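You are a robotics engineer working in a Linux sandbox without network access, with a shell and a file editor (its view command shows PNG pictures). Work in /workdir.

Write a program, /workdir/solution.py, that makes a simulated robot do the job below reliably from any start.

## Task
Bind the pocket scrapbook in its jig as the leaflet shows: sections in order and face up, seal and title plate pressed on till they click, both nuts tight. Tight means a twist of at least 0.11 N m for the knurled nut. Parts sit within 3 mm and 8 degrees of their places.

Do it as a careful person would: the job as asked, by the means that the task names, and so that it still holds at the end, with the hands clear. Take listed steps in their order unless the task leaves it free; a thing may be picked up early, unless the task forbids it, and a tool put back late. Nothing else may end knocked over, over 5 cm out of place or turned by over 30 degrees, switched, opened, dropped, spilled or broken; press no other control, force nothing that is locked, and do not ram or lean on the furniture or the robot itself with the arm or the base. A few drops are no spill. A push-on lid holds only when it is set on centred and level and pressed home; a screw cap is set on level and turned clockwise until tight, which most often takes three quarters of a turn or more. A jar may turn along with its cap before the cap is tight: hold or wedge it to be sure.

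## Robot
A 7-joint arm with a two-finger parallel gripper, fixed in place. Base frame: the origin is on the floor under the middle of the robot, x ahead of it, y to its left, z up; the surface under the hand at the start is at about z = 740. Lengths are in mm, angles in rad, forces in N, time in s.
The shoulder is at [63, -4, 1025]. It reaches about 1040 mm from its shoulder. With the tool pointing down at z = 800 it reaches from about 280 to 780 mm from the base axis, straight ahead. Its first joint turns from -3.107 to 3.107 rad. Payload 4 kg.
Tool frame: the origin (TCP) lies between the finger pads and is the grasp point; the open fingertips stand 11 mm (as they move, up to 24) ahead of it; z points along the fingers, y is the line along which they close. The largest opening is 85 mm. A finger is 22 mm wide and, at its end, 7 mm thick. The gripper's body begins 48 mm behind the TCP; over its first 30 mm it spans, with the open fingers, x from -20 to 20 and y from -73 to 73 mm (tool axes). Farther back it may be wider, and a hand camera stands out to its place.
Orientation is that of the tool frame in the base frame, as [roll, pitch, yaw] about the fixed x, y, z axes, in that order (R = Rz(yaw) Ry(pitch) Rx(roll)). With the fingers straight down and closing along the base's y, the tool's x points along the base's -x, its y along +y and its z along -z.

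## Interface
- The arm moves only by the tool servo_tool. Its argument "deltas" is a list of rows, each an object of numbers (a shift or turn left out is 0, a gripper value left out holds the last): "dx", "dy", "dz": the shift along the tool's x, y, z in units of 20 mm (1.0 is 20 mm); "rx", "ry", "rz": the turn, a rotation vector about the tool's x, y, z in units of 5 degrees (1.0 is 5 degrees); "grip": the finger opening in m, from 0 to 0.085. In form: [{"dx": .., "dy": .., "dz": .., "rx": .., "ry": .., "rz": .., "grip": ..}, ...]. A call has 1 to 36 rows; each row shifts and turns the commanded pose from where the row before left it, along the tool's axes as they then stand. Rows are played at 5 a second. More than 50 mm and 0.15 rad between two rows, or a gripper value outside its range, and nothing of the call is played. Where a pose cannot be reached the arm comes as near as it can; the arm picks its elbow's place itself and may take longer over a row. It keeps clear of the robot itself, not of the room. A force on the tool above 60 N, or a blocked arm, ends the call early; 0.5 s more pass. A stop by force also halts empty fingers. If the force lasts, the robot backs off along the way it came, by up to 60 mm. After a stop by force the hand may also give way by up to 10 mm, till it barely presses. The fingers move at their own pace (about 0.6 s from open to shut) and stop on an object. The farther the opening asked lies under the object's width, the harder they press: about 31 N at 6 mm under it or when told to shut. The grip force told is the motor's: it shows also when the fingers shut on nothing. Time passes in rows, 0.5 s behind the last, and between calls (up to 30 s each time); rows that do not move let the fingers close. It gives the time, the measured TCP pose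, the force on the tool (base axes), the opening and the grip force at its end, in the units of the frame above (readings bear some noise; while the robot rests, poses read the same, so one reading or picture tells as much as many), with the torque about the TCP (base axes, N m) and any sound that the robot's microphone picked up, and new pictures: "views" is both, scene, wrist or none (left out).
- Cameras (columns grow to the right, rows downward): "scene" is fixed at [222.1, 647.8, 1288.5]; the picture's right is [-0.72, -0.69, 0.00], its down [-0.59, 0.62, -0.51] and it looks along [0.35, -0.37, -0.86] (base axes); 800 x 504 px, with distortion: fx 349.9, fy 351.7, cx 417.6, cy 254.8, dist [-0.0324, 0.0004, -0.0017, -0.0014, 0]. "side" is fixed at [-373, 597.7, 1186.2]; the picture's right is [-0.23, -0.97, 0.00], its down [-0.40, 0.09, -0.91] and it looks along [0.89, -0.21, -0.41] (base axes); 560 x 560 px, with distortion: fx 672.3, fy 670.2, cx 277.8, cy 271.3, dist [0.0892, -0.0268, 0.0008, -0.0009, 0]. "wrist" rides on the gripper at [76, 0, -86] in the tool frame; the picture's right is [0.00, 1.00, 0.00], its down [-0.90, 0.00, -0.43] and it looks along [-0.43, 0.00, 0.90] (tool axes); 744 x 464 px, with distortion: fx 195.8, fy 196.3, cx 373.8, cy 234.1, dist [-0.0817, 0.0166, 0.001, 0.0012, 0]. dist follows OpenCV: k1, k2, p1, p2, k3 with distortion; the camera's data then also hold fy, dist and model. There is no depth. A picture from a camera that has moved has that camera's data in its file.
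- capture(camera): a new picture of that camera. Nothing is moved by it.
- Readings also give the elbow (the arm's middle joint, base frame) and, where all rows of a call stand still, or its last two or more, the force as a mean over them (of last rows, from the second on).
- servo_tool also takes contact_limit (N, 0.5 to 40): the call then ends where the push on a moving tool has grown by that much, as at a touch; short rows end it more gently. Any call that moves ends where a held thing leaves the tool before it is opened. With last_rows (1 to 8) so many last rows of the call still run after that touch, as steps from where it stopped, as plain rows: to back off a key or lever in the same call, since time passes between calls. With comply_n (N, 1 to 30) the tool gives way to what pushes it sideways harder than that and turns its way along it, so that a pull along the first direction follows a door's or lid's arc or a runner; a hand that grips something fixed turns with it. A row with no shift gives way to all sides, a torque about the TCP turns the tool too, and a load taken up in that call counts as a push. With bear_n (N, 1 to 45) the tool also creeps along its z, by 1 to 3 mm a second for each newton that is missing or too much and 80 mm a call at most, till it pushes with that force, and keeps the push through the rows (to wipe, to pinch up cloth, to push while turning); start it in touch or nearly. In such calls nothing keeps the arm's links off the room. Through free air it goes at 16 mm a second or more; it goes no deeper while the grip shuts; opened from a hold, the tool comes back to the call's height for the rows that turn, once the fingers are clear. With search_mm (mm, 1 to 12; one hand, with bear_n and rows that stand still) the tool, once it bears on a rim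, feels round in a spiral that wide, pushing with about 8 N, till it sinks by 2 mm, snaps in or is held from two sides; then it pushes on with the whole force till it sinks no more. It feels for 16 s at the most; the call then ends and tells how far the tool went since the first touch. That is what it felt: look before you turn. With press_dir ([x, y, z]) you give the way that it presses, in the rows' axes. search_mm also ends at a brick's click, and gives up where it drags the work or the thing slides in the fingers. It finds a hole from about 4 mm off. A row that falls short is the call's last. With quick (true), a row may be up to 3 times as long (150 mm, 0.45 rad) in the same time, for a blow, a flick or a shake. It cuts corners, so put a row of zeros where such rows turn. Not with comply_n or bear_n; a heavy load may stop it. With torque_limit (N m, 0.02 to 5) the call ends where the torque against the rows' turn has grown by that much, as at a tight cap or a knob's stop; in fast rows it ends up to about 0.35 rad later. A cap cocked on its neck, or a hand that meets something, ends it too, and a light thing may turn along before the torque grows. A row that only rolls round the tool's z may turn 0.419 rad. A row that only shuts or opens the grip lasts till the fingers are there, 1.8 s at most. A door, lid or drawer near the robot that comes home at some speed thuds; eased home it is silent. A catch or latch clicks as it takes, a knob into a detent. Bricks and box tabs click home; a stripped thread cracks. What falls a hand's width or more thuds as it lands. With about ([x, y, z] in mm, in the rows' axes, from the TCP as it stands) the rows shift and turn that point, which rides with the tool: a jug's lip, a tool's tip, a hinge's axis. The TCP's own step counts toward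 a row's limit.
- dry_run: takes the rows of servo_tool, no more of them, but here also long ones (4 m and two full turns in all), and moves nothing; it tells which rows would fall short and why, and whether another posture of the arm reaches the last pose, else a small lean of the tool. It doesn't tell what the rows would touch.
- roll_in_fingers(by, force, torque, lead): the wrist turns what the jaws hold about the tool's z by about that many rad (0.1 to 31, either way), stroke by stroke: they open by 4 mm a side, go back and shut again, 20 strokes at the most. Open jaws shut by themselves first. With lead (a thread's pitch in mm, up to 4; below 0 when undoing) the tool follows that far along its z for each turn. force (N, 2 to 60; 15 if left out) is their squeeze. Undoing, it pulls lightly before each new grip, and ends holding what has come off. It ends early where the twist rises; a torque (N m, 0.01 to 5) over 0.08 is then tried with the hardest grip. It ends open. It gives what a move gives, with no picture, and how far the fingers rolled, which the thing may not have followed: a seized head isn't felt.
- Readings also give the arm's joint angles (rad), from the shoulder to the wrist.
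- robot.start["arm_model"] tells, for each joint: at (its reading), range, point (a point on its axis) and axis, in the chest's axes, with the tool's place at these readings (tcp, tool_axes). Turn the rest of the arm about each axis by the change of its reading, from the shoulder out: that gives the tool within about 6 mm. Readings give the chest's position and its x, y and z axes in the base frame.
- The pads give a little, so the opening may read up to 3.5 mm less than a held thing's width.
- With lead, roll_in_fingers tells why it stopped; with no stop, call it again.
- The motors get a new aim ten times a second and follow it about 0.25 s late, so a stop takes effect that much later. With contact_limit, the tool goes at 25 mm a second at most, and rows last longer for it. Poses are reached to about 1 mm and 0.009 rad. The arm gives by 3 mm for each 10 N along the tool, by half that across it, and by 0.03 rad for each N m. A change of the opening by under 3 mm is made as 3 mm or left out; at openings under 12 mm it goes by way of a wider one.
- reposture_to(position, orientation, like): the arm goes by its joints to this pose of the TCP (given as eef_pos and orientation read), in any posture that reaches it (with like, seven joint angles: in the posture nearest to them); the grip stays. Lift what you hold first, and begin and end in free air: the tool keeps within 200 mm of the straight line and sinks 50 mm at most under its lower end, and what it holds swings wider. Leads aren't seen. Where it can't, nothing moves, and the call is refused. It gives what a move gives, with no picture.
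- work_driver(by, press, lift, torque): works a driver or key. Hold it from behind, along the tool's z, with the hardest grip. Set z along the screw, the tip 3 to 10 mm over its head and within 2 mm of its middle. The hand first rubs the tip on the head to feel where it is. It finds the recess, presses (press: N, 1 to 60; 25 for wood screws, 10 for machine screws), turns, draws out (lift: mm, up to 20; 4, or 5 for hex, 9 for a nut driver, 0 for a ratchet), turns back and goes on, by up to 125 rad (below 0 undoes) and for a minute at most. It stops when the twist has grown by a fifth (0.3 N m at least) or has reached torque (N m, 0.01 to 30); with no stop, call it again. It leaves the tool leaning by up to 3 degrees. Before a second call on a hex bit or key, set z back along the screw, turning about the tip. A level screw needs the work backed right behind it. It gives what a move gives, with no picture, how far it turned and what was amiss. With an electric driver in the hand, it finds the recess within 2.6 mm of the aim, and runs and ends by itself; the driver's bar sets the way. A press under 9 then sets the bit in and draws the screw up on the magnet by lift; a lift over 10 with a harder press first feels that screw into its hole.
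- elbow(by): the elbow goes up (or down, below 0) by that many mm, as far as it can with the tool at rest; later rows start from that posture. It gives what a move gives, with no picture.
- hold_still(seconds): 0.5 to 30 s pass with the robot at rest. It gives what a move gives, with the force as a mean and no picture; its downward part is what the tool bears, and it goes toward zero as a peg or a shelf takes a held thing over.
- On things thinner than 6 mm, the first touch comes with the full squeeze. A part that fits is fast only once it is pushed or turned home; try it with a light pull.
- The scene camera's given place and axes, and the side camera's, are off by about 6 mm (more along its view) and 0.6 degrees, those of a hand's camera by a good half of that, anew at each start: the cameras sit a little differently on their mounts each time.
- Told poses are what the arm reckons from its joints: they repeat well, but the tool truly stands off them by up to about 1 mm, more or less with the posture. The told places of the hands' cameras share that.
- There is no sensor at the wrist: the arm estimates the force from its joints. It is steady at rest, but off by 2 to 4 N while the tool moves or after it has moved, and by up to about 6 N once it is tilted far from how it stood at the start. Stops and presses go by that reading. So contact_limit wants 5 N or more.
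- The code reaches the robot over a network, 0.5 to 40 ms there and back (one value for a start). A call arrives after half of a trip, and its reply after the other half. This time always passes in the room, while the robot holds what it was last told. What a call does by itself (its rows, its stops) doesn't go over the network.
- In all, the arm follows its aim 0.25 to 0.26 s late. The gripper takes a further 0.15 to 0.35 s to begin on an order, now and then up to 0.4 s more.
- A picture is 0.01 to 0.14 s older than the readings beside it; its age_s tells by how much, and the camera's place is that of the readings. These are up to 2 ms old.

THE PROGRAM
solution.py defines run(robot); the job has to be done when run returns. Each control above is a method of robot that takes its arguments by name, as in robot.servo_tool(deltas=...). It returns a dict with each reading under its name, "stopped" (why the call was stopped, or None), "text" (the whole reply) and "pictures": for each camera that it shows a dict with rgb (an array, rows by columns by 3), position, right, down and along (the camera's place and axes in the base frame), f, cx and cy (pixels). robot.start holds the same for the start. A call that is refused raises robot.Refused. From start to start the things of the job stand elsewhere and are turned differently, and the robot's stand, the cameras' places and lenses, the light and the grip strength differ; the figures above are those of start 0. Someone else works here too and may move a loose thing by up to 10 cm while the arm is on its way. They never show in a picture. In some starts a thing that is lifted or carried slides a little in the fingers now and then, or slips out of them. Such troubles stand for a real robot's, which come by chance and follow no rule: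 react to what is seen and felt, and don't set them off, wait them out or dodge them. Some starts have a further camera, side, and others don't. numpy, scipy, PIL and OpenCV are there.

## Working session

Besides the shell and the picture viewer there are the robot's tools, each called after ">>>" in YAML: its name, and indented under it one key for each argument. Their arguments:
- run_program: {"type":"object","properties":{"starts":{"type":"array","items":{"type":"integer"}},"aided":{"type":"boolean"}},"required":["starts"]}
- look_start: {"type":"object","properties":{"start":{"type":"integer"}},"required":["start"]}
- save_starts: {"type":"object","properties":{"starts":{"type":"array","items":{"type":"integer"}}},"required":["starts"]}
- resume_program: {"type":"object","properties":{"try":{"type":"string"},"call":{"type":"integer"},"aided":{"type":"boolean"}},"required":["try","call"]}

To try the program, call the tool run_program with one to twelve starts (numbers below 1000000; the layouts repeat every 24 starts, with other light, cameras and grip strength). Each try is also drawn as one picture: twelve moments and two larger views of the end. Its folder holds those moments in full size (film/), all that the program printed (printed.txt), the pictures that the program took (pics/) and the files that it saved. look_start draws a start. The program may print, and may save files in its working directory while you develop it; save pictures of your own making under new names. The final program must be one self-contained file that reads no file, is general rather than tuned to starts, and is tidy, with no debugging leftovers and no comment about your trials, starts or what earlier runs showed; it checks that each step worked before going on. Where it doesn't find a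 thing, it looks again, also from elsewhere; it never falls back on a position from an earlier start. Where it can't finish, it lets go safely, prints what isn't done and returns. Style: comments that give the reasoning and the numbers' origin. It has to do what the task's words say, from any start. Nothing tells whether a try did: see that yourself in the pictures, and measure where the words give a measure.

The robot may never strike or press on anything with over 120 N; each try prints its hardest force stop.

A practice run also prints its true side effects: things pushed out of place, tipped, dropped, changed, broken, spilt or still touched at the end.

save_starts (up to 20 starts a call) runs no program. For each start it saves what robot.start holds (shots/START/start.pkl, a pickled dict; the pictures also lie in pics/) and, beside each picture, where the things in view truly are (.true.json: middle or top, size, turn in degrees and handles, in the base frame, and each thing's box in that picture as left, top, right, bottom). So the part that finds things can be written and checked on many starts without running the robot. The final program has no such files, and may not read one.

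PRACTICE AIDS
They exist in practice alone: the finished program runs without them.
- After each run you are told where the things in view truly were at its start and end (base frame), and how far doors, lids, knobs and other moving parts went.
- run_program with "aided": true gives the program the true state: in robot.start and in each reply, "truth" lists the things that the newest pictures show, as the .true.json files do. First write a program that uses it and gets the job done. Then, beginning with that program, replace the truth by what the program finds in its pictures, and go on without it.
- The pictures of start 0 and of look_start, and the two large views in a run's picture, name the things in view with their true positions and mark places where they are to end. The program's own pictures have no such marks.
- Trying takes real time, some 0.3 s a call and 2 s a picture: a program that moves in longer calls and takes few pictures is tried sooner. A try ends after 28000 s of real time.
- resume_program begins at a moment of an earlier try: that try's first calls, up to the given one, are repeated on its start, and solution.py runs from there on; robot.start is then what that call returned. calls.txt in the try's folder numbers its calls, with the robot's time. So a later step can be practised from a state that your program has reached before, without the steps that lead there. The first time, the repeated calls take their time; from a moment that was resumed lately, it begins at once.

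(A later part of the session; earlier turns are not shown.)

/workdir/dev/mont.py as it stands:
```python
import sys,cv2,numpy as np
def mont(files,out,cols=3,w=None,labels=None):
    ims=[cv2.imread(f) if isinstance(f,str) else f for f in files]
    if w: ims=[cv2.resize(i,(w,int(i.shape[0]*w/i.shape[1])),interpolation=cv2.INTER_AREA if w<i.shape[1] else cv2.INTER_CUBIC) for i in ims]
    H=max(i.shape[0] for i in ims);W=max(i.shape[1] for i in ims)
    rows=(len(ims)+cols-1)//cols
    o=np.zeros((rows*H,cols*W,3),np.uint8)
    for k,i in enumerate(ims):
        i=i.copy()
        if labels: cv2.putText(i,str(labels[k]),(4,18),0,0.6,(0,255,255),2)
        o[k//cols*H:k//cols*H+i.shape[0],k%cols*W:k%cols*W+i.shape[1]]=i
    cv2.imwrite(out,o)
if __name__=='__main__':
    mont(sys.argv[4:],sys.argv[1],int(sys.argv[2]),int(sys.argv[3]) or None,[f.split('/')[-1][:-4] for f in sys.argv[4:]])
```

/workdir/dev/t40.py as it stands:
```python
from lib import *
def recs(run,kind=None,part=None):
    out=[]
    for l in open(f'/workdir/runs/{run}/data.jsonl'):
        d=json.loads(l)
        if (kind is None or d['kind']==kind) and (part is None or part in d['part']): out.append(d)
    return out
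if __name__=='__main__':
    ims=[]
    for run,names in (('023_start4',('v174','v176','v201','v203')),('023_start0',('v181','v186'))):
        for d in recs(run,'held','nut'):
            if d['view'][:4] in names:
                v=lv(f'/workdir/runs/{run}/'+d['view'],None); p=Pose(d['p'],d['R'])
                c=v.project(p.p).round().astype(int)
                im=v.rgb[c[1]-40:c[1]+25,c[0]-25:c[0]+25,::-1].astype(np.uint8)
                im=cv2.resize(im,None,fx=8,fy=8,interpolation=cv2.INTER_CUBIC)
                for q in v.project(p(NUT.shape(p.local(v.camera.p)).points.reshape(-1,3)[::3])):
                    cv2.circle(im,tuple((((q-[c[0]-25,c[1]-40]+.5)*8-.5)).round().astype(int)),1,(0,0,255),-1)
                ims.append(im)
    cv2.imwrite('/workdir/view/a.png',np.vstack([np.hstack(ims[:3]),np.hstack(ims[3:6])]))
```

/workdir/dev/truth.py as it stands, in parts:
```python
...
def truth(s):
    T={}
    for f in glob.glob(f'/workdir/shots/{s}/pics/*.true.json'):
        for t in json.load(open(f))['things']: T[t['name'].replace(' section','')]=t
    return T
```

```bash
cd /workdir; sed -n 371,700p src/60_job.py; cat dev/log.py dev/drop.py; cat dev/seg.sh
```

```text
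                after, top = pose.shifted(way), relief.at(under + way).max() + part.thick
                if top < pose.p[2] - 1:  # it comes off what it lay on
                    after = Pose.level(at_height(after.p, top), pose.yaw)
                if choose_grasp(part, after, stock, relief, most=90):
                    yield after
                else:
                    others.append(after)
        yield from others[::-1]

    def drag(self, part, track):
        """Draws a part that no grasp gets at to where one does, by fingertips pressed on its face."""
        arm, stock, pose = self.arm, self.stock, track.pose
        opening, relief = 20 if min(part.half) > 20 else 0, Relief(stock, pose.p, track)
        self.failed.clear()
        if part.small and self.book.height_at(pose.p):  # the light book would slide along
            return
        for after in self.drag_ways(part, pose, relief):
            way = at_height(after.p - pose.p, 0)
            for share, degrees in itertools.product((0.0, 0.6), range(0, 51, 10)):
                point = pose(share * np.array([*part.half, 0]) * (unit(way) @ pose.R))
                R = downward(bearing(pose.p - SHOULDER)) @ turn((0, math.radians(degrees), 0))
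                start = Pose(point - R @ (-FINGER_HALF * (degrees > 0), 0, fingertip(opening)), R)
                tools = [start.shifted(by) for by in (10 * UP, 50 * UP, 10 * UP + way)]
                if (all(map(in_reach, [start] + tools)) and crowding(tools, opening, point, stock) < 20
                        and relief.depth(np.vstack([tool(hand_points(opening)) for tool in tools])) < 0):
                    self.travel(tools[1], grip=opening)
                    if arm.feel(start.shifted(-12 * UP), step=4):
                        arm.wipe(way, 6.0)
                    arm.rise(30)
                    stock.forget(part, track)
                    stock.last_seen[part] = after
                    return
        track.strikes += 1

    # ------------------------------------------------------------ building the book

    def look_past_load(self):
        view = self.arm.look()
        if self.grasp:
            view.blank((self.arm.pose @ self.held)(self.grasp.part.corners()))
        return view

    def gate(self):
        """A place near the held part's seat from which the part doesn't hide the book."""
        book, part = self.book, self.grasp.part
        tool = self.tool_for(book.seat(part).spun(self.spin))
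        if part.small or part is STRIP:  # with the camera over the seat
            gate = tool.shifted(book.pose.R @ (-28 * (part is STRIP), 0, POST_HEIGHT + 5 - book.top) - 55 * tool.R[:, 0])
            return gate.at_height(max(gate.p[2], self.lowest(gate)))
        # From the right a board gets to its seat without crossing the posts.
        aside = max((tool.R[:, 1], -tool.R[:, 1]), key=lambda way: way @ book.pose.R @ (1, -0.5, 0))
        gates = [tool.shifted(mm * at_height(aside, 0) - 20 * tool.R[:, 0]) for mm in range(70, 131, 5)]
        return min((gate.at_height(self.lowest(gate)) for gate in gates), key=lambda gate: round(gate.p[2]))

    def approach(self):
        """Brings the held part to the book, and measures where that stands now."""
        book = self.book
        for _ in range(2):
            self.carry(self.gate())
            view = self.look_past_load()
            fit = book.fit([view], book.pose)
            if fit.support > 0.5 and alike(fit.pose, book.pose, 2.0, 0.025):
                # A board's gate is low and to one side, so it takes the last pictures from above as well.
                self.book_views = [view] + self.book_views[-2:] * (self.grasp.part in BOARDS + [BACK])
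                book.stand_at(book.fit(self.book_views, book.pose).pose)
                return
            if not self.refind_book():
                return

    def refind_book(self):
        """Looks for the book from high up and from two sides. True if someone has moved it."""
        arm, book = self.arm, self.book
        before, R = book.pose, arm.aim.R if self.grasp else downward(book.pose.yaw + math.pi / 2)
        for height in (OVER_POSTS + 55, OVER_POSTS + 55, OVER_POSTS + 130):
            arm.move(arm.aim.at_height(height))
            expected, self.book_views = book.pose, []
            for side in (-50, 50):
                arm.move(Pose(at_height(expected.p + R @ (-85, side, 0), height), R))
                self.book_views.append(self.look_past_load())
            fit = book.search(self.book_views)
            if fit.support > 0.5:
                book.stand_at(fit.pose)
                if level_gap(fit.pose.p, expected.p) < 15:
                    return not alike(book.pose, before, 3, 0.04)
        raise Setback("the book is not in sight")

    def offer(self, part, height, nudge=(0, 0, 0)):
        """Holds the part this high over its seat, lined up with it; returns the tool's pose at the seat."""
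        self.fetch(part)
        if not any(nudge) or level_gap((self.arm.pose @ self.held).p, self.book.seat(part).p) > 10:
            self.approach()
        seat = self.book.seat(part).shifted(self.book.pose.R @ nudge).spun(self.spin)
        tool = self.tool_for(seat).shifted(height * UP)
        self.carry(tool.at_height(max(tool.p[2] + 3, min(self.lowest(tool), tool.p[2] + 8))))
        self.check_hold()
        self.arm.settle(self.tool_for(seat).shifted(height * UP))
        return self.tool_for(seat)

    def short_of(self, seated):
        return self.arm.pose.p[2] - seated.p[2]

    def view_book(self):
        """Lifts the open hand off the book and looks at it from two sides."""
        arm, book = self.arm, self.book
        if level_gap(arm.aim.p, book.pose.p) > 45:
            self.travel(Pose(at_height(book.pose.p, OVER_POSTS + 20), downward(book.pose.yaw + math.pi / 2)), grip=70)
        arm.move(arm.aim.at_height(OVER_POSTS + 20), step=20)
        self.book_views = [arm.look()]
        arm.move(arm.aim.shifted(book.pose.R @ (-45, 0, 0) - 30 * arm.aim.R[:, 0]))
        self.book_views.append(arm.look())
        return self.book_views

    def lay_back_cover(self):
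        arm, book = self.arm, self.book
        for nudge in NUDGES:
            seated = self.offer(BACK, BRACKET_HEIGHT + 3, 0.7 * np.array(nudge))
            arm.feel(seated.shifted(-3 * UP), step=2)
            if self.short_of(seated) < 2.8:
                break
            arm.rise(10)
        self.let_go()
        fit = BACK.fit(self.view_book(), book.seat(BACK), ASKEW)
        # On a bracket's top one side would lie 5 mm high, a tilt of 0.045 at the least.
        if fit.quality < BACK.least or not alike(fit.pose, book.seat(BACK), 2.5, 0.025):
            self.stock.put(BACK, self.track, fit.pose)
            raise Setback("the back cover doesn't lie between the brackets")
        book.layers.append(BACK)
        book.stand_at(fit.pose)

    def slide_on(self, part):
        arm, free = self.arm, POST_HEIGHT - self.book.top
        for nudge in NUDGES:
            seated = self.offer(part, free + 3, nudge)
            # A board that misses one post only turns between the fingers, and too lightly to be felt.
            if not arm.feel(seated.shifted((free - 6) * UP), step=2) and not self.check_hold():
                break
            arm.rise(12, step=6)
            self.check_hold()
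        else:
            raise Setback(f"the {part.name} doesn't go onto the posts")
        # The fingertips reach under the part, so it slides the last few mm by itself.
        tips = seated(hand_points(round(arm.opening)))[:, 2].min()
        arm.feel(seated.shifted(max(JIG_TOP + self.book.top + 1 - tips, 0) * UP), step=5)
        self.let_go()

    def lies_home(self, part):
        """Whether a board lies flat in the book. One that has stuck on the posts is pushed down."""
        book = self.book
        for _ in range(3):
            views, seat = self.view_book(), book.seat(part)
            fit = part.on_book(views, seat)
            if fit.support < 0.4 or not book.on_posts(part, fit.pose):
                return False
            if alike(fit.pose, seat, 2.2, 0.05):
                return True
            # The pictures show it stuck, or leave it open whether this is the board beneath.
            height = self.push_down(book.pose((POSTS[0, 0] + 3, 0, book.top + part.thick)), [10])
            if height < 2:
                return height > -0.7 * part.thick
        return False

    def thread(self, part):
        """Gets a board or the strip onto the posts and down."""
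        book, last = self.book, self.stock.last_seen.get(part)
        # One that slipped out of the fingers over the posts may be on them already.
        if self.grasp or last is None or not book.on_posts(part, last) or not self.lies_home(part):
            self.slide_on(part)
            self.stock.last_seen[part] = book.seat(part)
            if not self.lies_home(part):
                self.refind_book()
                raise Setback(f"the {part.name} doesn't lie flat in the book")
        book.layers.append(part)

    def touch(self, point):
        """Comes down on a point of the book with shut fingers; returns how much higher they meet it."""
        arm = self.arm
        tool = Pose(point + fingertip(0) * UP, downward(bearing(arm.aim.R[:, 0])))
        self.travel(tool.at_height(OVER_POSTS + fingertip(0)), grip=0)
        arm.feel(tool.shifted(-4 * UP), step=3)
        return self.short_of(tool)

    def push_down(self, point, forces):
        """Presses on a point of the book, harder and harder until a click is heard. Returns what touch does."""
        height = self.touch(point)
        for force in forces:
            if not self.arm.clicked:
                self.arm.bear(force)
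        self.arm.rise(15)
        return height

    def look_at_seal(self):
        """With the fingers hanging beside the book, the camera gets within 60 mm of the seal."""
        seat, R = self.book.seat(SEAL), downward(self.book.pose.yaw + math.pi / 2)
        self.travel(Pose(seat.p + 60 * UP - R @ CAMERA_ON_HAND, R), grip=50)
        return self.arm.look()

    def press_on(self, part):
        """The fingers can't follow an emblem into its frame, so they set it there and then press on its top."""
        arm, book = self.arm, self.book
        seated = self.offer(part, 6)
        arm.clicked = False
        arm.feel(seated.shifted(-3 * UP), step=2)
        self.let_go()
        self.stock.last_seen[part] = book.seat(part)
        if part is SEAL:
            arm.rise(20)
            self.look_at_seal()
        self.push_down(book.seat(part).p, (12, 24, 33))  # a push fit takes 30 N at the most
        if not arm.clicked:
            raise Setback(f"the {part.name} doesn't click")
        arm.clicked = False
        book.emblems.append(part)

    def set_nut(self):
        """Sets a nut on the next post. It can't be lifted off again: the light book would come along."""
        arm, free = self.arm, POST_HEIGHT - self.book.top
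        try:
            self.fetch(NUT)
        except Missing:
            self.stand_up()
        for nudge in NUDGES:
            seated = self.offer(NUT, free + 3, nudge)
            if arm.feel(seated.shifted((free - NUT_ENTRY - 4) * UP), step=2):
                arm.bear(8, search_mm=3)
                if self.short_of(seated) < free - NUT_ENTRY / 2 or "it sank" in arm.stopped:
                    break
            arm.rise(12)
        else:
            raise Setback("the nut doesn't go onto its post")
        self.stock.last_seen[NUT] = arm.pose @ self.held
        self.let_go()

    def round_post(self, point):
        """The tool's pose for turning a nut. The fingers sweep over the seal, which stands 4 mm over the strip."""
        height = JIG_TOP + self.book.top + 7 + fingertip(NUT.width)
        return Pose(at_height(point, height), downward(bearing(self.arm.aim.R[:, 0])))

    def nut_is_on(self):
        """Whether the nut that was last seen over the next post is on it. The jaws tell by its width."""
        arm, last, post = self.arm, self.stock.last_seen.get(NUT), self.book.seat(NUT).p
        if self.grasp or last is None or level_gap(last.p, post) > 4:
            return False
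        self.travel(self.round_post(post).shifted(25 * UP), grip=30)
        arm.feel(self.round_post(post), step=5)
        arm.grip(NUT.width - 4)
        found = arm.opening > NUT.width - 2.5
        arm.grip(26)
        return found

    def screw_on_nut(self):
        arm, book, stock = self.arm, self.book, self.stock
        if not self.nut_is_on():
            self.set_nut()
        axis = stock.last_seen[NUT].p
        for _ in range(7):  # it takes six turns
            arm.settle(self.round_post(axis))
            arm.roll(by=10, lead=NUT_PITCH, torque=NUT_TORQUE)
            if arm.stopped:
                break
            axis = arm.pose.p
        if "torque asked" not in arm.stopped or self.touch(book.seat(NUT).p) > 2.5:
            raise Setback("the nut isn't tight")
        arm.rise(15)
        book.nuts.append(POSTS[len(book.nuts)])
        for part in (NUT, TIPPED_NUT):
            stock.last_seen.pop(part, None)

    # ------------------------------------------------------------ setbacks

    def recover(self):
        """After a setback: notes where a lost part went, lifts the hand clear, and sets down what it holds."""
        arm, stock, strained = self.arm, self.stock, self.arm.strained
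        if self.grasp and (not self.holding() or "left the tool" in arm.stopped):
            stock.last_seen[self.grasp.part] = arm.pose @ self.held
            if self.grasp.part is NUT:
                stock.last_seen[TIPPED_NUT] = stock.last_seen[NUT]
            self.grasp = None
        if self.grasp:
            arm.feel(arm.aim.at_height(max(self.lowest(arm.aim), arm.aim.p[2])), step=5)
            self.set_aside()
        else:
            arm.feel(arm.aim.at_height(max(OVER_POSTS + fingertip(0), arm.aim.p[2])), step=5)
        if strained:
            arm.move(arm.aim.at_height(SHOULDER[2] - 25))
            arm.straighten()

    def attempt(self, step, *arguments):
        """Tries a step until it works. Returns None then, and otherwise what stood in its way."""
        patience = 10
        while patience > 0:
            try:
                return step(*arguments)
            except (Setback, self.arm.robot.Refused) as setback:
                reason = str(setback)
                patience -= 3 if isinstance(setback, Missing) else 1
            for _ in range(3):
                with contextlib.suppress(Setback, self.arm.robot.Refused):
                    self.recover()
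                    break
        return reason

    def withdraw(self):
        """Lets go of what the hand may still hold, once that rests on something, and lifts the hand clear."""
        with contextlib.suppress(Setback):
            if self.grasp:
                self.arm.feel(self.arm.aim.at_height(TABLE), step=5)
                self.let_go()
        with contextlib.suppress(Setback):
            self.arm.move(self.arm.aim.at_height(max(self.arm.aim.p[2], OVER_POSTS + 100)))


def run(robot):
    job = Job(robot)
    steps = [("finding the jig", job.find_jig), ("back cover", job.lay_back_cover),
             ("telling the sections apart", job.survey_boards),
             *((board.name, job.thread, board) for board in BOARDS),
             ("title plate", job.press_on, PLATE), ("seal", job.press_on, SEAL), ("brass strip", job.thread, STRIP),
             ("first nut", job.screw_on_nut), ("second nut", job.screw_on_nut)]
    trouble = None
    while steps and not (trouble := job.attempt(*steps[0][1:])):
        steps.pop(0)
    job.withdraw()
    print(f"Stopped, as {trouble}. Not done: {', '.join(step[0] for step in steps)}." if steps else "The scrapbook is bound.")


# ---- dev logging
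import json,os,sys,time,traceback
np.set_printoptions(precision=2,suppress=True,linewidth=200)
_n=[0]; _J=[None]; _L=open('log.txt','w')
def log(*a):
    j=_J[0]; print(f"[{j.arm.reply['time_s']:.0f} c{j.arm.calls} v{_n[0]}]" if j else '',*a,file=_L,flush=True)
def save(view,tag,arm=None):
    f=f'v{_n[0]:03d}_{tag}'; _n[0]+=1
    cv2.imwrite(f+'.png',view.rgb[...,::-1].astype(np.uint8),[cv2.IMWRITE_PNG_COMPRESSION,1])
    R=view.told.R
    d=dict(position=view.told.p.tolist(),right=R[:,0].tolist(),down=R[:,1].tolist(),along=R[:,2].tolist(),f=view.focal[0],fy=view.focal[1],cx=view.middle[0],cy=view.middle[1],dist=view.dist.tolist(),opening=view.opening)
    d.update(eef=view.tool.p.tolist(),ori=Rotation.from_matrix(view.tool.R).as_euler('xyz').tolist(),mount=list(map(float,arm.mount)))
    json.dump(d,open(f+'.json','w')); view.name=f; return view
def P(p,ref=None):
    if ref is None and _J[0].book: ref=_J[0].stock.layout if _J[0].stock else _J[0].book.pose
    q=ref.inverse()@p if ref else p
    return f"({q.p[0]:.1f},{q.p[1]:.1f},{p.p[2]:.1f} y{math.degrees(q.yaw):.1f} t{math.degrees(q.tilt):.1f})"
def hook(cls,name,after=None,before=None):
    old=getattr(cls,name) if cls else globals()[name]
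    def new(*a,**k):
        if before: before(*a,**k)
        r=old(*a,**k)
        if after: after(r,*a,**k)
        return r
    if cls: setattr(cls,name,new)
    else: globals()[name]=new
Arm.calls=-1
def _read(r,self,reply):
    self.calls+=1
    if self.stopped and 'as much as was asked' not in self.stopped: log('STOP',self.stopped[:110],P(self.pose),reply['force'],self.opening)
    if 'heard' in reply.get('text',''): log('HEARD',[l for l in reply['text'].splitlines() if 'heard' in l],reply['force'])
hook(Arm,'read',_read)
def _look(r,self):
    self.calls+=1; f=sys._getframe(2); f=f.f_back if f.f_code.co_name=='look_from' else f
    save(r,f.f_code.co_name,self)
hook(Arm,'look',_look)
def _init(r,self,robot): _J[0]=self
hook(Job,'__init__',_init)
hook(Job,'calibrate',lambda r,self,*a:log('cal',r,self.book.pose.p,round(math.degrees(self.book.pose.yaw),2),self.arm.mount*[1,1,1,57.3,57.3,57.3]))
hook(Job,'attempt',before=lambda self,step,*a:log('==',step.__name__,*[getattr(x,'name',x) for x in a],f'cpu {time.process_time():.0f}'))
def _ci(r,self,part):
    t,g=r; log(' grasp',part.name,P(t.pose),'side',round(math.degrees(g.side)),'lean',np.degrees(stance(g.tool)[1][:2]).round(),'roll',round(math.degrees(stance(g.over(t.pose))[0])),'cover',round(g.cover,1),'open',g.opening,'at',g.over(Pose((0,0,0)))((0,0,fingertip(g.width)))[:2].round(),'doubt',round(t.doubt(part),1))
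hook(Job,'close_in',_ci)
_D=open('data.jsonl','w')
def rec(kind,view,part,pose,**k):
    print(json.dumps(dict(kind=kind,view=view.name,part=part.name,p=pose.p.tolist(),R=pose.R.tolist(),table=_J[0].stock.table.tolist(),**k)),file=_D,flush=True)
def _me(r,part,views,guess):
    log('  locate q',round(r.quality,2),P(r.pose),'from',P(guess))
    for v in views: rec('measure',v,part,r.pose,q=r.quality)
hook(Part,'locate',_me)
def _note(r,self,view,part,centre,half,rests):
    for t in r: rec('note',view,part,t.pose,q=t.quality)
    if part not in BOARDS or part in self.last_seen: log('  note',part.name,[(P(t.pose),round(float(t.quality),2)) for t in r])
hook(Stock,'note',_note)
def _sb(r,self):
    for b in BOARDS:
        t=self.stock.likeliest(b)
        log('  ',b.name,*((P(t.pose),'q',round(t.quality,2),'doubt',round(t.doubt(b),1),'next',round(min(t.doubt(o) for o in BOARDS if o is not b),1),'rival',round(min(o.doubt(b) for o in self.stock.boards if o is not t),1)) if t else ('NONE',)))
    nm=self.stock.named(BOARDS[0]).values(); log('   tracks',len(self.stock.boards),'bare',len(self.stock.bare),'false',[(P(t.pose),round(float(t.quality),2),round(min(t.doubt(b) for b in BOARDS))) for t in self.stock.boards if t not in nm])
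hook(Job,'survey_boards',_sb)
hook(Stock,'unclear',lambda r,self:r and log('  unclear',[P(t.pose) for t in r]))
_F=[]
hook(Part,'in_jaws',lambda r,part,view,pose,side:_F.__setitem__(slice(None),[view,r]))
hook(Part,'fit',lambda r,part,views,guess,sigma,*a:(sigma is JUST_GRIPPED or sigma is UNMOVED) and _S.__setitem__(0,r))
_S=[None]
def _ch(r,self,first=False):
    d=self.grasp.tool@self.held; e=self.grasp.tool@self.seen
    log('  hold' if not r else '  hold MOVED',d.p,np.degrees(turn_vector(d.R)),*(('seen',e.p) if self.grasp.part.small else ()),'sup',round(_S[0].support,2),round(_F[1].support,2),'op',self.arm.opening)
    rec('held',_F[0],self.grasp.part,self.arm.pose@self.seen,q=_S[0].quality)
hook(Job,'check_hold',_ch)
def _sa(self,pose): log('  book',P(pose))
hook(Book,'stand_at',before=_sa)
hook(Book,'search',lambda r,self,views:log('  search',P(r.pose),round(r.support,2),round(r.shown,2)))
hook(Book,'fit',lambda r,self,views,guess:r.support<0.65 and log('  bookfit WEAK',len(views),P(r.pose),round(r.support,2),round(r.shown,2)))
def _ob(r,part,views,seat):
    d=seat.inverse()@r.pose; log('  on_book',d.p,np.degrees(turn_vector(d.R)),'sup',round(r.support,2),'q',round(r.quality,2))
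hook(Part,'on_book',_ob)
def _feel(r,self,goal,**k):
    if r or sys._getframe(2).f_code.co_name not in('reach_down','recover'): log('  feel',sys._getframe(2).f_code.co_name,r,'above goal',round(self.pose.p[2]-goal.p[2],1),'side',(self.pose.p-goal.p)[:2],'F',self.reply['force'])
hook(Arm,'feel',_feel)
hook(Arm,'bear',lambda r,self,force,**k:log('  bear',force,P(self.pose),self.reply['force'],self.clicked,*([self.reply['text'].splitlines()[:3]] if k else [])))
hook(Arm,'roll',lambda r,self,**k:log('  roll',P(self.pose),self.reply['ft_torque'],[l for l in self.reply['text'].splitlines() if any(w in l for w in('rolled','stroke','stopped'))]))
hook(Job,'set_aside',lambda r,self:log(' SET ASIDE at',P(self.track.pose)))
hook(Job,'drag',before=lambda self,part,track:log(' DRAG',part.name,P(track.pose)))
hook(Job,'stand_up',before=lambda self:log(' STAND UP'))
hook(Arm,'wipe',lambda r,self,way,force:log('  wiped',way,P(self.pose),self.reply['force']))
hook(Arm,'grip',lambda r,self,opening:sys._getframe(2).f_code.co_name=='take' and log('  grip',round(opening),self.opening,self.reply['force']))
hook(Job,'refind_book',before=lambda *a:log(' REFIND BOOK'))
hook(Job,'touch',lambda r,self,point:log(' TOUCH',round(r,1)))
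hook(Job,'reach_down',lambda r,self,track,grasp:(not r or grasp.part.small or grasp.cover<6) and log('  reach_down',r,P(track.pose),'over goal',round(track.pose.local(self.arm.pose.p)[2]-grasp.tool.p[2],1)))
hook(Job,'offer',lambda r,self,part,height,nudge=(0,0,0):(any(nudge) or part.small) and log('  offer',nudge,P(self.arm.pose),'goal',P(r)))
hook(Stock,'forget',lambda r,self,part,track:sys._getframe(2).f_code.co_name!='take' and log('  FORGET',part.name,P(track.pose)))
hook(Job,'recover',before=lambda self:log(' recover',type(sys.exc_info()[1]).__name__,P(self.arm.pose),self.arm.opening))
hook(Arm,'straighten',lambda r,self:log('  straighten swivel',round(self.swivel(),2)))
hook(Job,'nut_is_on',lambda r,self:r and log('  NUT IS ON'))
hook(Arm,'raise_elbow',before=lambda self:abs(self.swivel())>.35 and log('  elbow',round(self.swivel(),2)))
_oi=Setback.__init__
def _si(self,m): log('SETBACK',m); _oi(self,m)
Setback.__init__=_si
_run=run
def run(robot):
    for name in ('servo_tool','roll_in_fingers','capture'):
        def wrapped(_f=getattr(robot,name),**k):
            try: return _f(**k)
            except robot.Refused as e: log('REFUSED',e); raise
        try: setattr(robot,name,wrapped)
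        except Exception: pass
    try: _run(robot)
    except Exception: log(traceback.format_exc()); raise
    log('END',f'cpu {time.process_time():.0f}')


# ---- dev harness: drops parts on purpose, logs the truth, and goes on after a failed step
DROP=0.6
_rng=[None]; _budget=[None]; _dropped=set(); _T=open('truth.jsonl','w'); _want=[None]
def _took(r,self,part):
    key=(part,len(self.book.nuts))
    _budget[0]=int(_rng[0].integers(2,75)) if key not in _dropped and _rng[0].random()<DROP and part is not TIPPED_NUT else None
    _dropped.add(key)
hook(Job,'take',_took)
hook(Job,'let_go',before=lambda self:_budget.__setitem__(0,None))
_TN={'seal':'bee seal medallion','brass strip':'brass spine strip'}
def run(robot):
    _rng[0]=np.random.default_rng(int(abs(robot.start['pictures']['scene']['position'][0])*1000))
    servo,capture=robot.servo_tool,robot.capture
    def dropping(deltas,**k):
        j=_J[0]
        if _budget[0] is None or not j.grasp: return servo(deltas=deltas,**k)
        if _budget[0]>=len(deltas) or 'bear_n' in k:
            _budget[0]=max(_budget[0]-len(deltas),0); return servo(deltas=deltas,**k)
        n,_budget[0]=_budget[0],None
        rows=[dict(r) for r in deltas[:n+3]]; rows[n]['grip']=min(j.grasp.width+9,85)/1000
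        servo(deltas=rows,**k); servo(deltas=[{},{}]); j.arm.calls+=2
        r=dict(servo(deltas=[{}])); r['stopped']='the held thing left the tool (injected)'; _want[0]=[j.grasp.part,1]
        log('DROPPED',j.grasp.part.name,'book top',round(j.book.top),'in',[f.name for f in traceback.extract_stack() if f.name in('carry','settle','feel','put_down','approach','offer')])
        return r
    def looking(**k):
        r=capture(**k); T=r.get('truth')
        if T:
            print(json.dumps(dict(view=_n[0],truth=T)),file=_T,flush=True)
            if _want[0] and _want[0][1]:
                for t in (T.values() if isinstance(T,dict) else T):
                    if t['name']==_TN.get(_want[0][0].name,_want[0][0].name):
                        _want[0][1]=0; log('  TRUTH',P(Pose.level(t['centre'],math.radians(t['yaw']))),'tilt',t['tilt'],t['foot_top_z'])
        return r
    robot.servo_tool,robot.capture=dropping,looking
    job=Job(robot); failed=[]
    steps=[(job.find_jig,),(job.lay_back_cover,),(job.survey_boards,),*((job.thread,b) for b in BOARDS),(job.press_on,PLATE),(job.press_on,SEAL),(job.thread,STRIP),(job.screw_on_nut,),(job.screw_on_nut,)]
    for k,step in enumerate(steps):
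        try: trouble=job.attempt(*step)
        except Exception: log(traceback.format_exc()); trouble='exception'; job.recover()
        if trouble:
            log('FAILED',trouble); failed.append(getattr(step[-1],'name',step[0].__name__)); job.failed.clear(); job.withdraw()
            if k<3: break
    job.withdraw(); log('END',f'cpu {time.process_time():.0f}'); print('failed:',failed)
#!/bin/bash
# seg.sh RUN_start v0 v1 [n]: log lines between two view numbers
awk -v a=$2 -v b=$3 'match($0,/ v[0-9]+\]/){v=substr($0,RSTART+2,RLENGTH-3)+0; if(v>=a&&v<=b){sub(/^\[[0-9]+ /,"[");gsub(/  +/," ");print substr($0,1,'${5:-170}')}}' /workdir/runs/$1/log.txt | head -${4:-40}
```

```bash
cd /workdir; bash dev/seg.sh 031_start127 48 140 90 150
```

```text
[c127 v48] hold [ 0.6 -0.7 -2.61] [ 3.17 0.11 -0.05] sup 0.76 0.75 op 54.0
[c128 v48] feel slide_on False above goal 0.3 side [ 0.16 -0.21] F [-1.8, 0.2, -0.8]
[c133 v50] on_book [ 0.29 -0.69 0.71] [-0.33 0.43 -0.21] sup 0.72 q 0.64
[c133 v50] == thread ledger section cpu 32
[c137 v52] locate q 0.9 (233.2,-172.0,755.7 y-0.7 t0.0) from (233.1,-172.0,755.9 y-0.7 t1.0)
[c138 v52] grasp ledger section (233.2,-172.0,755.7 y-0.7 t0.0) side 90 lean [0. 0.] roll 61 cover 8.9 open 68 at [0. 0.] doubt 7.0
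[c141 v52] grip 44 54.0 [0.2, -0.1, 0.3]
[c142 v53] hold [ 0.5 -0.3 0.45] [-0.17 -0.69 -0.1 ] sup 0.94 0.94 op 54.0
[c145 v54] book (-0.0,-0.4,758.2 y0.2 t0.0)
[c147 v54] DROPPED ledger section book top 12 in ['offer', 'carry']
[c148 v54] STOP the held thing left the tool (injected) (-0.6,0.0,841.5 y90.1 t0.6) [0.4, -1.5, 0.1] 63.6
[c148 v54] SETBACK the held thing left the tool (injected)
[c148 v54] recover NoneType (-0.6,0.0,841.5 y90.1 t0.6) 63.6
[c150 v54] TRUTH (16.9,-4.3,772.0 y-0.2 t0.0) tilt 0 [770.0, 774.0]
[c153 v56] on_book [-0.19 0.72 32.28] [1.12 0.91 0.09] sup 0.57 q 0.34
[c155 v56] feel touch False above goal 3.2 side [0.32 0.73] F [-1.3, 1.3, 2.0]
[c155 v56] TOUCH -0.8
[c156 v56] bear 10 (-15.4,0.8,796.9 y90.1 t0.2) [-1.5, -0.7, 9.5] False
[c157 v56] == thread bus ticket section cpu 34
[c161 v58] locate q 0.87 (-138.2,12.1,755.8 y-11.2 t0.0) from (-138.0,12.1,756.1 y-11.2 t1.0)
[c162 v58] grasp bus ticket section (-138.2,12.1,755.8 y-11.2 t0.0) side 90 lean [0. 0.] roll 12 cover 8.9 open 68 at [0. 0.] doubt 9.1
[c165 v58] grip 44 54.0 [0.6, -0.4, 0.4]
[c166 v59] hold [ 0.78 -0.05 0.12] [-0.09 0.1 0.19] sup 0.93 0.93 op 54.0
[c169 v60] bookfit WEAK 3 (0.1,-0.1,757.3 y-0.1 t0.0) 0.6 0.9
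[c169 v60] book (0.1,-0.1,757.3 y-0.1 t0.0)
[c171 v60] DROPPED bus ticket section book top 16 in ['offer', 'carry']
[c172 v60] STOP the held thing left the tool (injected) (-0.9,0.2,842.6 y89.7 t0.2) [-1.8, -0.7, -0.5] 63.6
[c172 v60] SETBACK the held thing left the tool (injected)
[c172 v60] recover NoneType (-0.9,0.2,842.6 y89.7 t0.2) 63.6
[c174 v60] TRUTH (15.0,-4.1,777.0 y-0.2 t0.0) tilt 0 [774.0, 779.0]
[c177 v62] on_book [ 0.11 0.3 -2.6 ] [-3.02 -2.44 0.87] sup 0.53 q 0.41
[c179 v62] feel touch True above goal 3.8 side [ 0.3 -0.15] F [-0.6, 0.6, 1.1]
[c179 v62] TOUCH -0.2
[c180 v62] bear 10 (-15.0,0.8,801.6 y89.7 t0.2) [-1.9, -1.6, 10.3] False
[c181 v62] == thread postage section cpu 36
[c183 v62] elbow -0.52
[c191 v64] locate q 0.85 (327.8,-37.2,755.5 y-4.7 t0.0) from (327.8,-37.3,755.3 y-4.7 t1.2)
[c192 v64] grasp postage section (327.8,-37.2,755.5 y-4.7 t0.0) side 90 lean [ 0. 35.] roll 53 cover 10.4 open 68 at [-0. -6.] doubt 4.1
[c195 v64] grip 44 54.0 [-2.6, -1.0, -0.5]
[c196 v65] hold [ 0.44 0.52 -0.07] [-0.6 -0.46 0.38] sup 0.89 0.89 op 54.0
[c197 v65] elbow -0.38
[c202 v65] elbow -0.36
[c205 v65] feel put_down True above goal 4.7 side [1.35 0.6 ] F [-0.9, -1.6, 0.2]
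[c207 v65] SET ASIDE at (232.8,-171.3,755.4 y-0.9 t0.0)
[c212 v67] locate q 0.9 (234.3,-170.7,755.6 y-1.0 t0.0) from (234.2,-170.7,755.9 y-1.0 t0.1)
[c213 v67] grasp postage section (234.3,-170.7,755.6 y-1.0 t0.0) side 90 lean [0. 0.] roll 61 cover 8.9 open 68 at [0. 0.] doubt 4.1
[c216 v67] grip 44 54.0 [0.9, 0.7, 0.1]
[c217 v68] hold [ 0.61 0.24 -0.25] [-0.25 0.14 0.43] sup 0.92 0.92 op 54.0
[c220 v69] bookfit WEAK 3 (-0.0,0.8,759.1 y0.3 t0.0) 0.58 0.94
[c220 v69] book (-0.0,0.8,759.1 y0.3 t0.0)
[c222 v70] hold [ 0.61 0.24 -0.25] [-0.25 0.14 0.43] sup 0.84 0.86 op 54.0
[c226 v70] feel slide_on False above goal 0.1 side [ 0.35 -0.11] F [-1.2, 0.1, -0.2]
[c227 v71] hold [ 0.61 0.24 -0.25] [-0.25 0.14 0.43] sup 0.84 0.85 op 54.0
[c228 v71] feel slide_on False above goal 0.4 side [ 0.35 -0.41] F [-0.2, -0.2, 0.2]
[c233 v73] on_book [-0.73 -1.11 -4.18] [ 0.49 0.62 -0.74] sup 0.37 q 0.27
[c233 v73] REFIND BOOK
[c238 v75] search (-50.1,17.5,757.0 y-1.8 t0.0) 0.67 1.0
[c238 v75] book (-50.1,17.5,757.0 y-1.8 t0.0)
[c243 v77] search (-50.4,17.8,757.0 y-1.7 t0.0) 0.62 1.0
[c243 v77] book (-50.4,17.8,757.0 y-1.7 t0.0)
[c243 v77] SETBACK the postage section doesn't lie flat in the book
[c243 v77] recover NoneType (0.9,-67.2,889.3 y90.4 t0.0) 68.8
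[c246 v78] note postage section [('(152.6,-27.0,755.8 y-0.5 t0.3)', 0.95), ('(-54.1,-38.7,761.3 y-92.2 t34.6)', 0.56), ('(-155.7,-41.9,772.1 y81.1 t1.
[c248 v79] note postage section [('(-250.2,-109.4,756.4 y-8.6 t0.7)', 0.96), ('(152.3,-26.2,757.5 y-0.5 t0.1)', 0.95), ('(-227.5,27.7,755.6 y-8.4 t0.6
[c250 v80] note postage section [('(153.0,-27.0,754.9 y-0.7 t0.5)', 0.95), ('(-251.8,-110.9,755.3 y-8.7 t0.6)', 0.96), ('(-228.8,27.3,754.7 y-8.6 t0.4
[c252 v81] note postage section [('(152.5,-27.6,755.5 y-0.7 t0.7)', 0.95), ('(14.9,0.1,784.4 y-2.0 t1.7)', 0.75), ('(320.0,-174.1,758.4 y-5.1 t0.3)', 
[c254 v82] note postage section [('(5.3,0.7,766.1 y-2.2 t62.0)', 0.87), ('(-37.2,22.9,781.2 y-1.8 t2.0)', 0.77)]
[c256 v83] note postage section [('(5.1,0.6,766.3 y-2.6 t62.3)', 0.87)]
[c258 v84] locate q 0.77 (5.1,0.5,766.2 y-3.1 t62.4) from (5.1,0.6,766.3 y-2.6 t62.3)
[c258 v84] DRAG postage section (5.1,0.5,766.2 y-3.1 t62.4)
[c260 v84] feel drag True above goal 34.7 side [-0.32 0.18] F [-0.9, -0.3, -1.4]
[c261 v84] wiped [49.93 2.7 0. ] (56.2,-0.9,814.4 y53.5 t0.3) [-0.8, -0.2, 1.8]
[c262 v84] FORGET postage section (5.1,0.5,766.2 y-3.1 t62.4)
[c264 v85] note postage section [('(152.9,-27.1,755.3 y-0.8 t0.2)', 0.95), ('(48.6,-1.1,744.0 y177.4 t0.8)', 0.81), ('(-35.0,20.6,779.0 y-3.2 t5.0)', 
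[c266 v86] note postage section [('(48.6,-1.5,744.1 y177.4 t0.3)', 0.88), ('(159.5,-23.6,744.3 y-1.1 t6.0)', 0.95)]
[c268 v87] locate q 0.87 (48.6,-1.6,744.4 y177.4 t0.0) from (48.6,-1.5,744.1 y177.4 t0.3)
[c269 v87] grasp postage section (48.6,-1.6,744.4 y177.4 t0.0) side 90 lean [0. 0.] roll -143 cover 3.9 open 68 at [0. 0.] doubt 19.0
[c271 v87] feel reach_down True above goal 2.3 side [-0.12 -0.23] F [-0.7, -0.8, 0.3]
[c272 v87] reach_down True (48.6,-1.6,744.4 y177.4 t0.0) over goal -0.3
[c273 v87] grip 44 54.0 [-1.1, -0.1, -1.5]
[c274 v88] hold [-0.73 -0.17 0.71] [-0.08 0.22 0.08] sup 0.92 0.93 op 54.0
[c275 v88] elbow 0.66
[c278 v89] bookfit WEAK 3 (-50.5,17.6,758.5 y-1.9 t0.0) 0.63 0.93
[c278 v89] book (-50.5,17.6,758.5 y-1.9 t0.0)
[c278 v89] elbow -0.44
[c281 v90] hold [-0.73 -0.17 0.71] [-0.08 0.22 0.08] sup 0.74 0.86 op 54.0
[c283 v90] feel slide_on False above goal -0.1 side [-0.36 0.31] F [-1.7, 0.8, -0.9]
[c284 v91] hold MOVED [ 0.8 -1.19 0.68] [ 0.24 -0.04 0.06] sup 0.73 0.89 op 54.0
[c286 v92] hold [ 0.8 -1.19 0.68] [ 0.24 -0.04 0.06] sup 0.83 0.86 op 54.0
[c288 v93] bookfit WEAK 1 (-49.8,17.6,758.0 y-3.7 t0.0) 0.17 0.67
```

```bash
cd /workdir; python - <<'E'
import json
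last=None
for l in open('runs/031_start127/truth.jsonl'):
    d=json.loads(l); T=d['truth']; T=T.values() if isinstance(T,dict) else T
    for t in T:
        if t['name']=='binding jig':
            c=tuple(round(x) for x in t['centre'])+(round(t['yaw']),)
            if c!=last: print(d['view'],c); last=c
    if d['view']>140: break
E
cd dev; cat t61.py | head -40; python t61.py 031_start127 69,70,71,72 2 1
```

```text
0 (361, 525, 751, 6)
69 (310, 536, 751, 4)
89 (263, 548, 751, 3)
from t41 import *
def pick(run,n): return [f for f in views(run) if f'/v{n:03d}' in f][0]
def pics(run,ns,cols=3,scale=0.6,crop=None):
    ims=[]
    for n in ns:
        r,n=(run,n) if isinstance(n,int) else n
        im=cv2.imread(pick(r,n)+'.png')
        if crop: im=im[crop[1]:crop[3],crop[0]:crop[2]]
        im=cv2.resize(im,None,fx=scale,fy=scale,interpolation=cv2.INTER_CUBIC); cv2.putText(im,str(n),(5,18),0,0.6,(0,0,255),2); ims.append(im)
    while len(ims)%cols: ims.append(0*ims[0])
    cv2.imwrite('/workdir/view/a.png',np.vstack([np.hstack(ims[k:k+cols]) for k in range(0,len(ims),cols)]))
if __name__=='__main__':
    pics(sys.argv[1],[int(a) for a in sys.argv[2].split(',')],int(sys.argv[3]) if len(sys.argv)>3 else 3,float(sys.argv[4]) if len(sys.argv)>4 else .6,[int(a) for a in sys.argv[5].split(',')] if len(sys.argv)>5 else None)
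```

View /workdir/view/a.png

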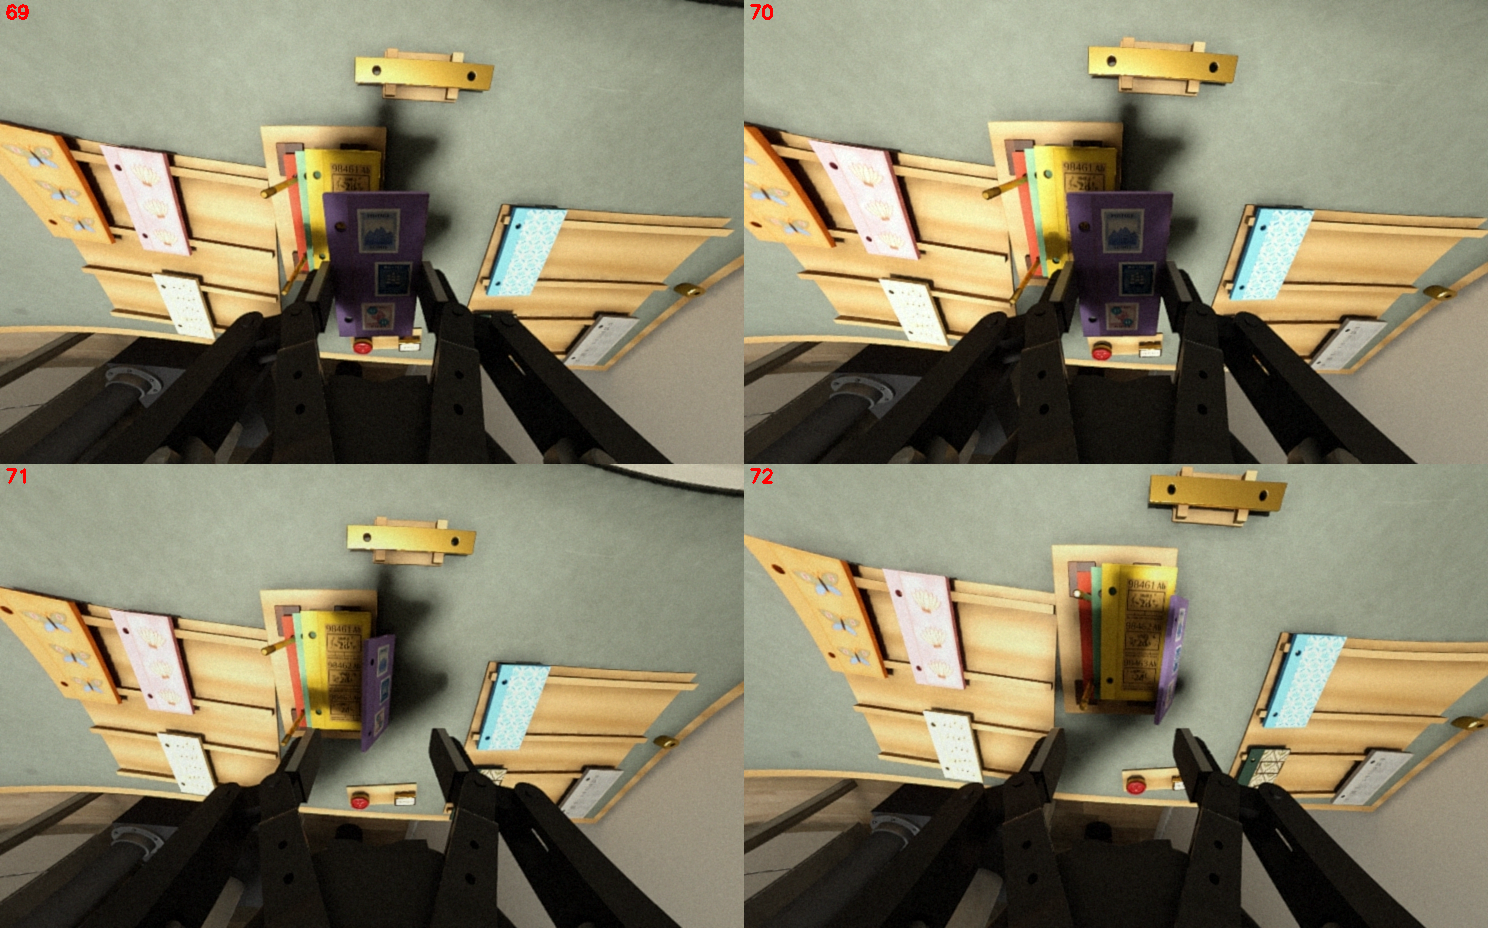

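```bash
cd /workdir; cat dev/t41.py | head -50; cat dev/lib.py | head -60; cat dev/drops.py | head -40; ls runs | awk -F_ '{print $1}' | sort | uniq -c | tail -8
```

```text
from t40 import *
import re
def views(run):
    return sorted(f[:-4] for f in glob.glob(f'/workdir/runs/{run}/v*.png'))
def steps(run):
    out=[]
    for l in open(f'/workdir/runs/{run}/log.txt'):
        m=re.match(r'\[(\d+) c(\d+) v(\d+)\] == (\w+) (.*?) ?cpu',l)
        if m: out.append((int(m[3]),m[4],m[5]))
    return out
def calpose(run):
    for l in open(f'/workdir/runs/{run}/log.txt'):
        m=re.search(r'cal True \[(.*?)\] (\S+) \[(.*)\]',l)
        if m: return Pose.level([float(x) for x in m[1].split()],math.radians(float(m[2]))),m[3]
if __name__=='__main__':
  for s in map(int,sys.argv[1:]):
    run=f'023_start{s}'; lay,mt=calpose(run); print(run,lay.p,mt); t=tr(s%24); j=[v for k,v in t.items() if 'jig' in k][0]
    print('true jig',lay.local(tpose(j).p),j['yaw']-math.degrees(lay.yaw))
    st=steps(run); vs=views(run); names={b.name:b for b in BOARDS}
    book=Book(lay); book.layers=[BACK]; g=lay
    for (v0,kind,name),(v1,_,_) in zip(st,st[1:]):
        if name not in names: continue
        seg=vs[v0:v1]; gate=[f for f in seg if 'approach' in f]; vb=[f for f in seg if 'view_book' in f][-2:]
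        def ff(fs,blank=False):
            V=[lv(f,None) for f in fs]
            f=book.fit(V,g); q=lay.inverse()@f.pose
            return f'{q.p[0]:5.1f},{q.p[1]:5.1f},{q.p[2]:5.1f} {math.degrees(q.yaw):5.1f} s{f.support:.2f}',f.pose
        a=ff(gate[-1:])[0]; book.layers.append(names[name]); b,p=ff(vb)
        print(f'{name[:6]:6s} gate {a} | top {ff(vb[:1])[0]} | side {ff(vb[1:])[0]} | both {b}')
        g=Pose.level(at_height(p.p,JIG_TOP),p.yaw)
import glob,json,sys,os,time
sys.path.insert(0,'/workdir/dev')
from mont import mont
for _f in sorted(glob.glob('/workdir/src/*.py')): exec(compile(open(_f).read(),_f,'exec'),globals())
np.set_printoptions(precision=2,suppress=True,linewidth=170)
def lv(f,mount=np.zeros(6)):
    d=json.load(open(f+'.json')); d['rgb']=cv2.imread(f+'.png')[...,::-1]
    tool=Pose(d['eef'],Rotation.from_euler('xyz',d['ori']).as_matrix()) if 'eef' in d else None
    v=View(d,np.array(d['mount']) if mount is None else mount,tool,d.get('opening',0)); v.d=d; return v
def sv(s,k,mount=np.zeros(6)): return lv(f'/workdir/sv/{s}/v{k:02d}',mount)
def tr(s): return {k.replace(' section',''):v for k,v in json.load(open(f'/workdir/sv/{s}/truth.json')).items()}
def tpose(t,z=None): return Pose.level(t['centre'][:2]+[t['foot_top_z'][1] if z is None else z],math.radians(t['yaw']))
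def draw(view,shape,pose,S=3,pad=15,size=None,edges=True):
    o=shape(pose.local(view.camera.p)); uv=view.project(pose(o.points)); f=uv.reshape(-1,2)
    H,W=view.rgb.shape[:2]
    lo=np.clip(f.min(0)-pad,0,[W-20,H-20]).astype(int); hi=np.clip(f.max(0)+pad,lo+20,[W,H]).astype(int)
    if size: S=min(size[0]/(hi-lo)[0],size[1]/(hi-lo)[1])
    im=cv2.resize(view.rgb[lo[1]:hi[1],lo[0]:hi[0],::-1].clip(0,255).astype(np.uint8),None,fx=S,fy=S,interpolation=cv2.INTER_CUBIC)
    if not edges: return im
    e=Edges(view,o,pose,1.5); err=np.full(len(uv),9.); err[e.found]=e.errors(pose)
    for p,er,vis in zip(uv,err,e.visible):
        for q in p[1::3]: cv2.circle(im,tuple((((q-lo+.5)*S-.5)*16).round().astype(int)),14,(255,128,0) if not vis else (0,255,0) if abs(er)<.7 else (0,0,255),-1,cv2.LINE_AA,4)
    return im
import re,sys,glob
for d in sorted(glob.glob(f'/workdir/runs/{sys.argv[1]}_start*')):
    if len(sys.argv)>2 and not any(d.endswith(a) for a in sys.argv[2:]): continue
    print('##',d[-8:]); steps=[]
    for l in open(d+'/log.txt'):
        if '] == ' in l: steps.append([l])
        elif steps: steps[-1].append(l)
    for k,s in enumerate(steps):
        t=''.join(s); v=int(re.search(r' v(\d+)\]',s[0])[1]); v1=int(re.findall(r' v(\d+)\]',t)[-1])
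        dr=[l for l in s if 'left the tool' in l and 'STOP' in l]; bad='FAILED' in t
        if not dr and not bad and 'SETBACK' not in t: continue
        name=re.search(r'== (\w+) ?(.*?) ?cpu',s[0]); tr=re.search(r'TRUTH \((\S+?)\.\d,(\S+?)\.\d,(\S+?)\.\d y(\S+?)\.\d .*?tilt (\S+)',t)
        at=[','.join(re.search(r'\((-?\d+)\.\d,(-?\d+)\.\d,(\d+)\.\d y',l).groups())+('' if 'injected' in l else '*') for l in dr]
        print(f"{'X' if bad else ' '} {(name[2] or name[1])[:9]:9s} v{v}-{v1} {' '.join(at)} ->",','.join(tr.groups()) if tr else '?',*(f'{k}{t.count(w)}' for k,w in (('g','  grasp '),('D','DRAG'),('F','FORGET'),('A','SET ASIDE'),('S','SETBACK'),('R','REFIND')) if t.count(w)), (re.search(r'FAILED (.*)',t)[1][:34] if bad else ''))
      8 024
      1 025
      1 026
      1 027
      1 028
      1 029
      1 030
      8 031
```

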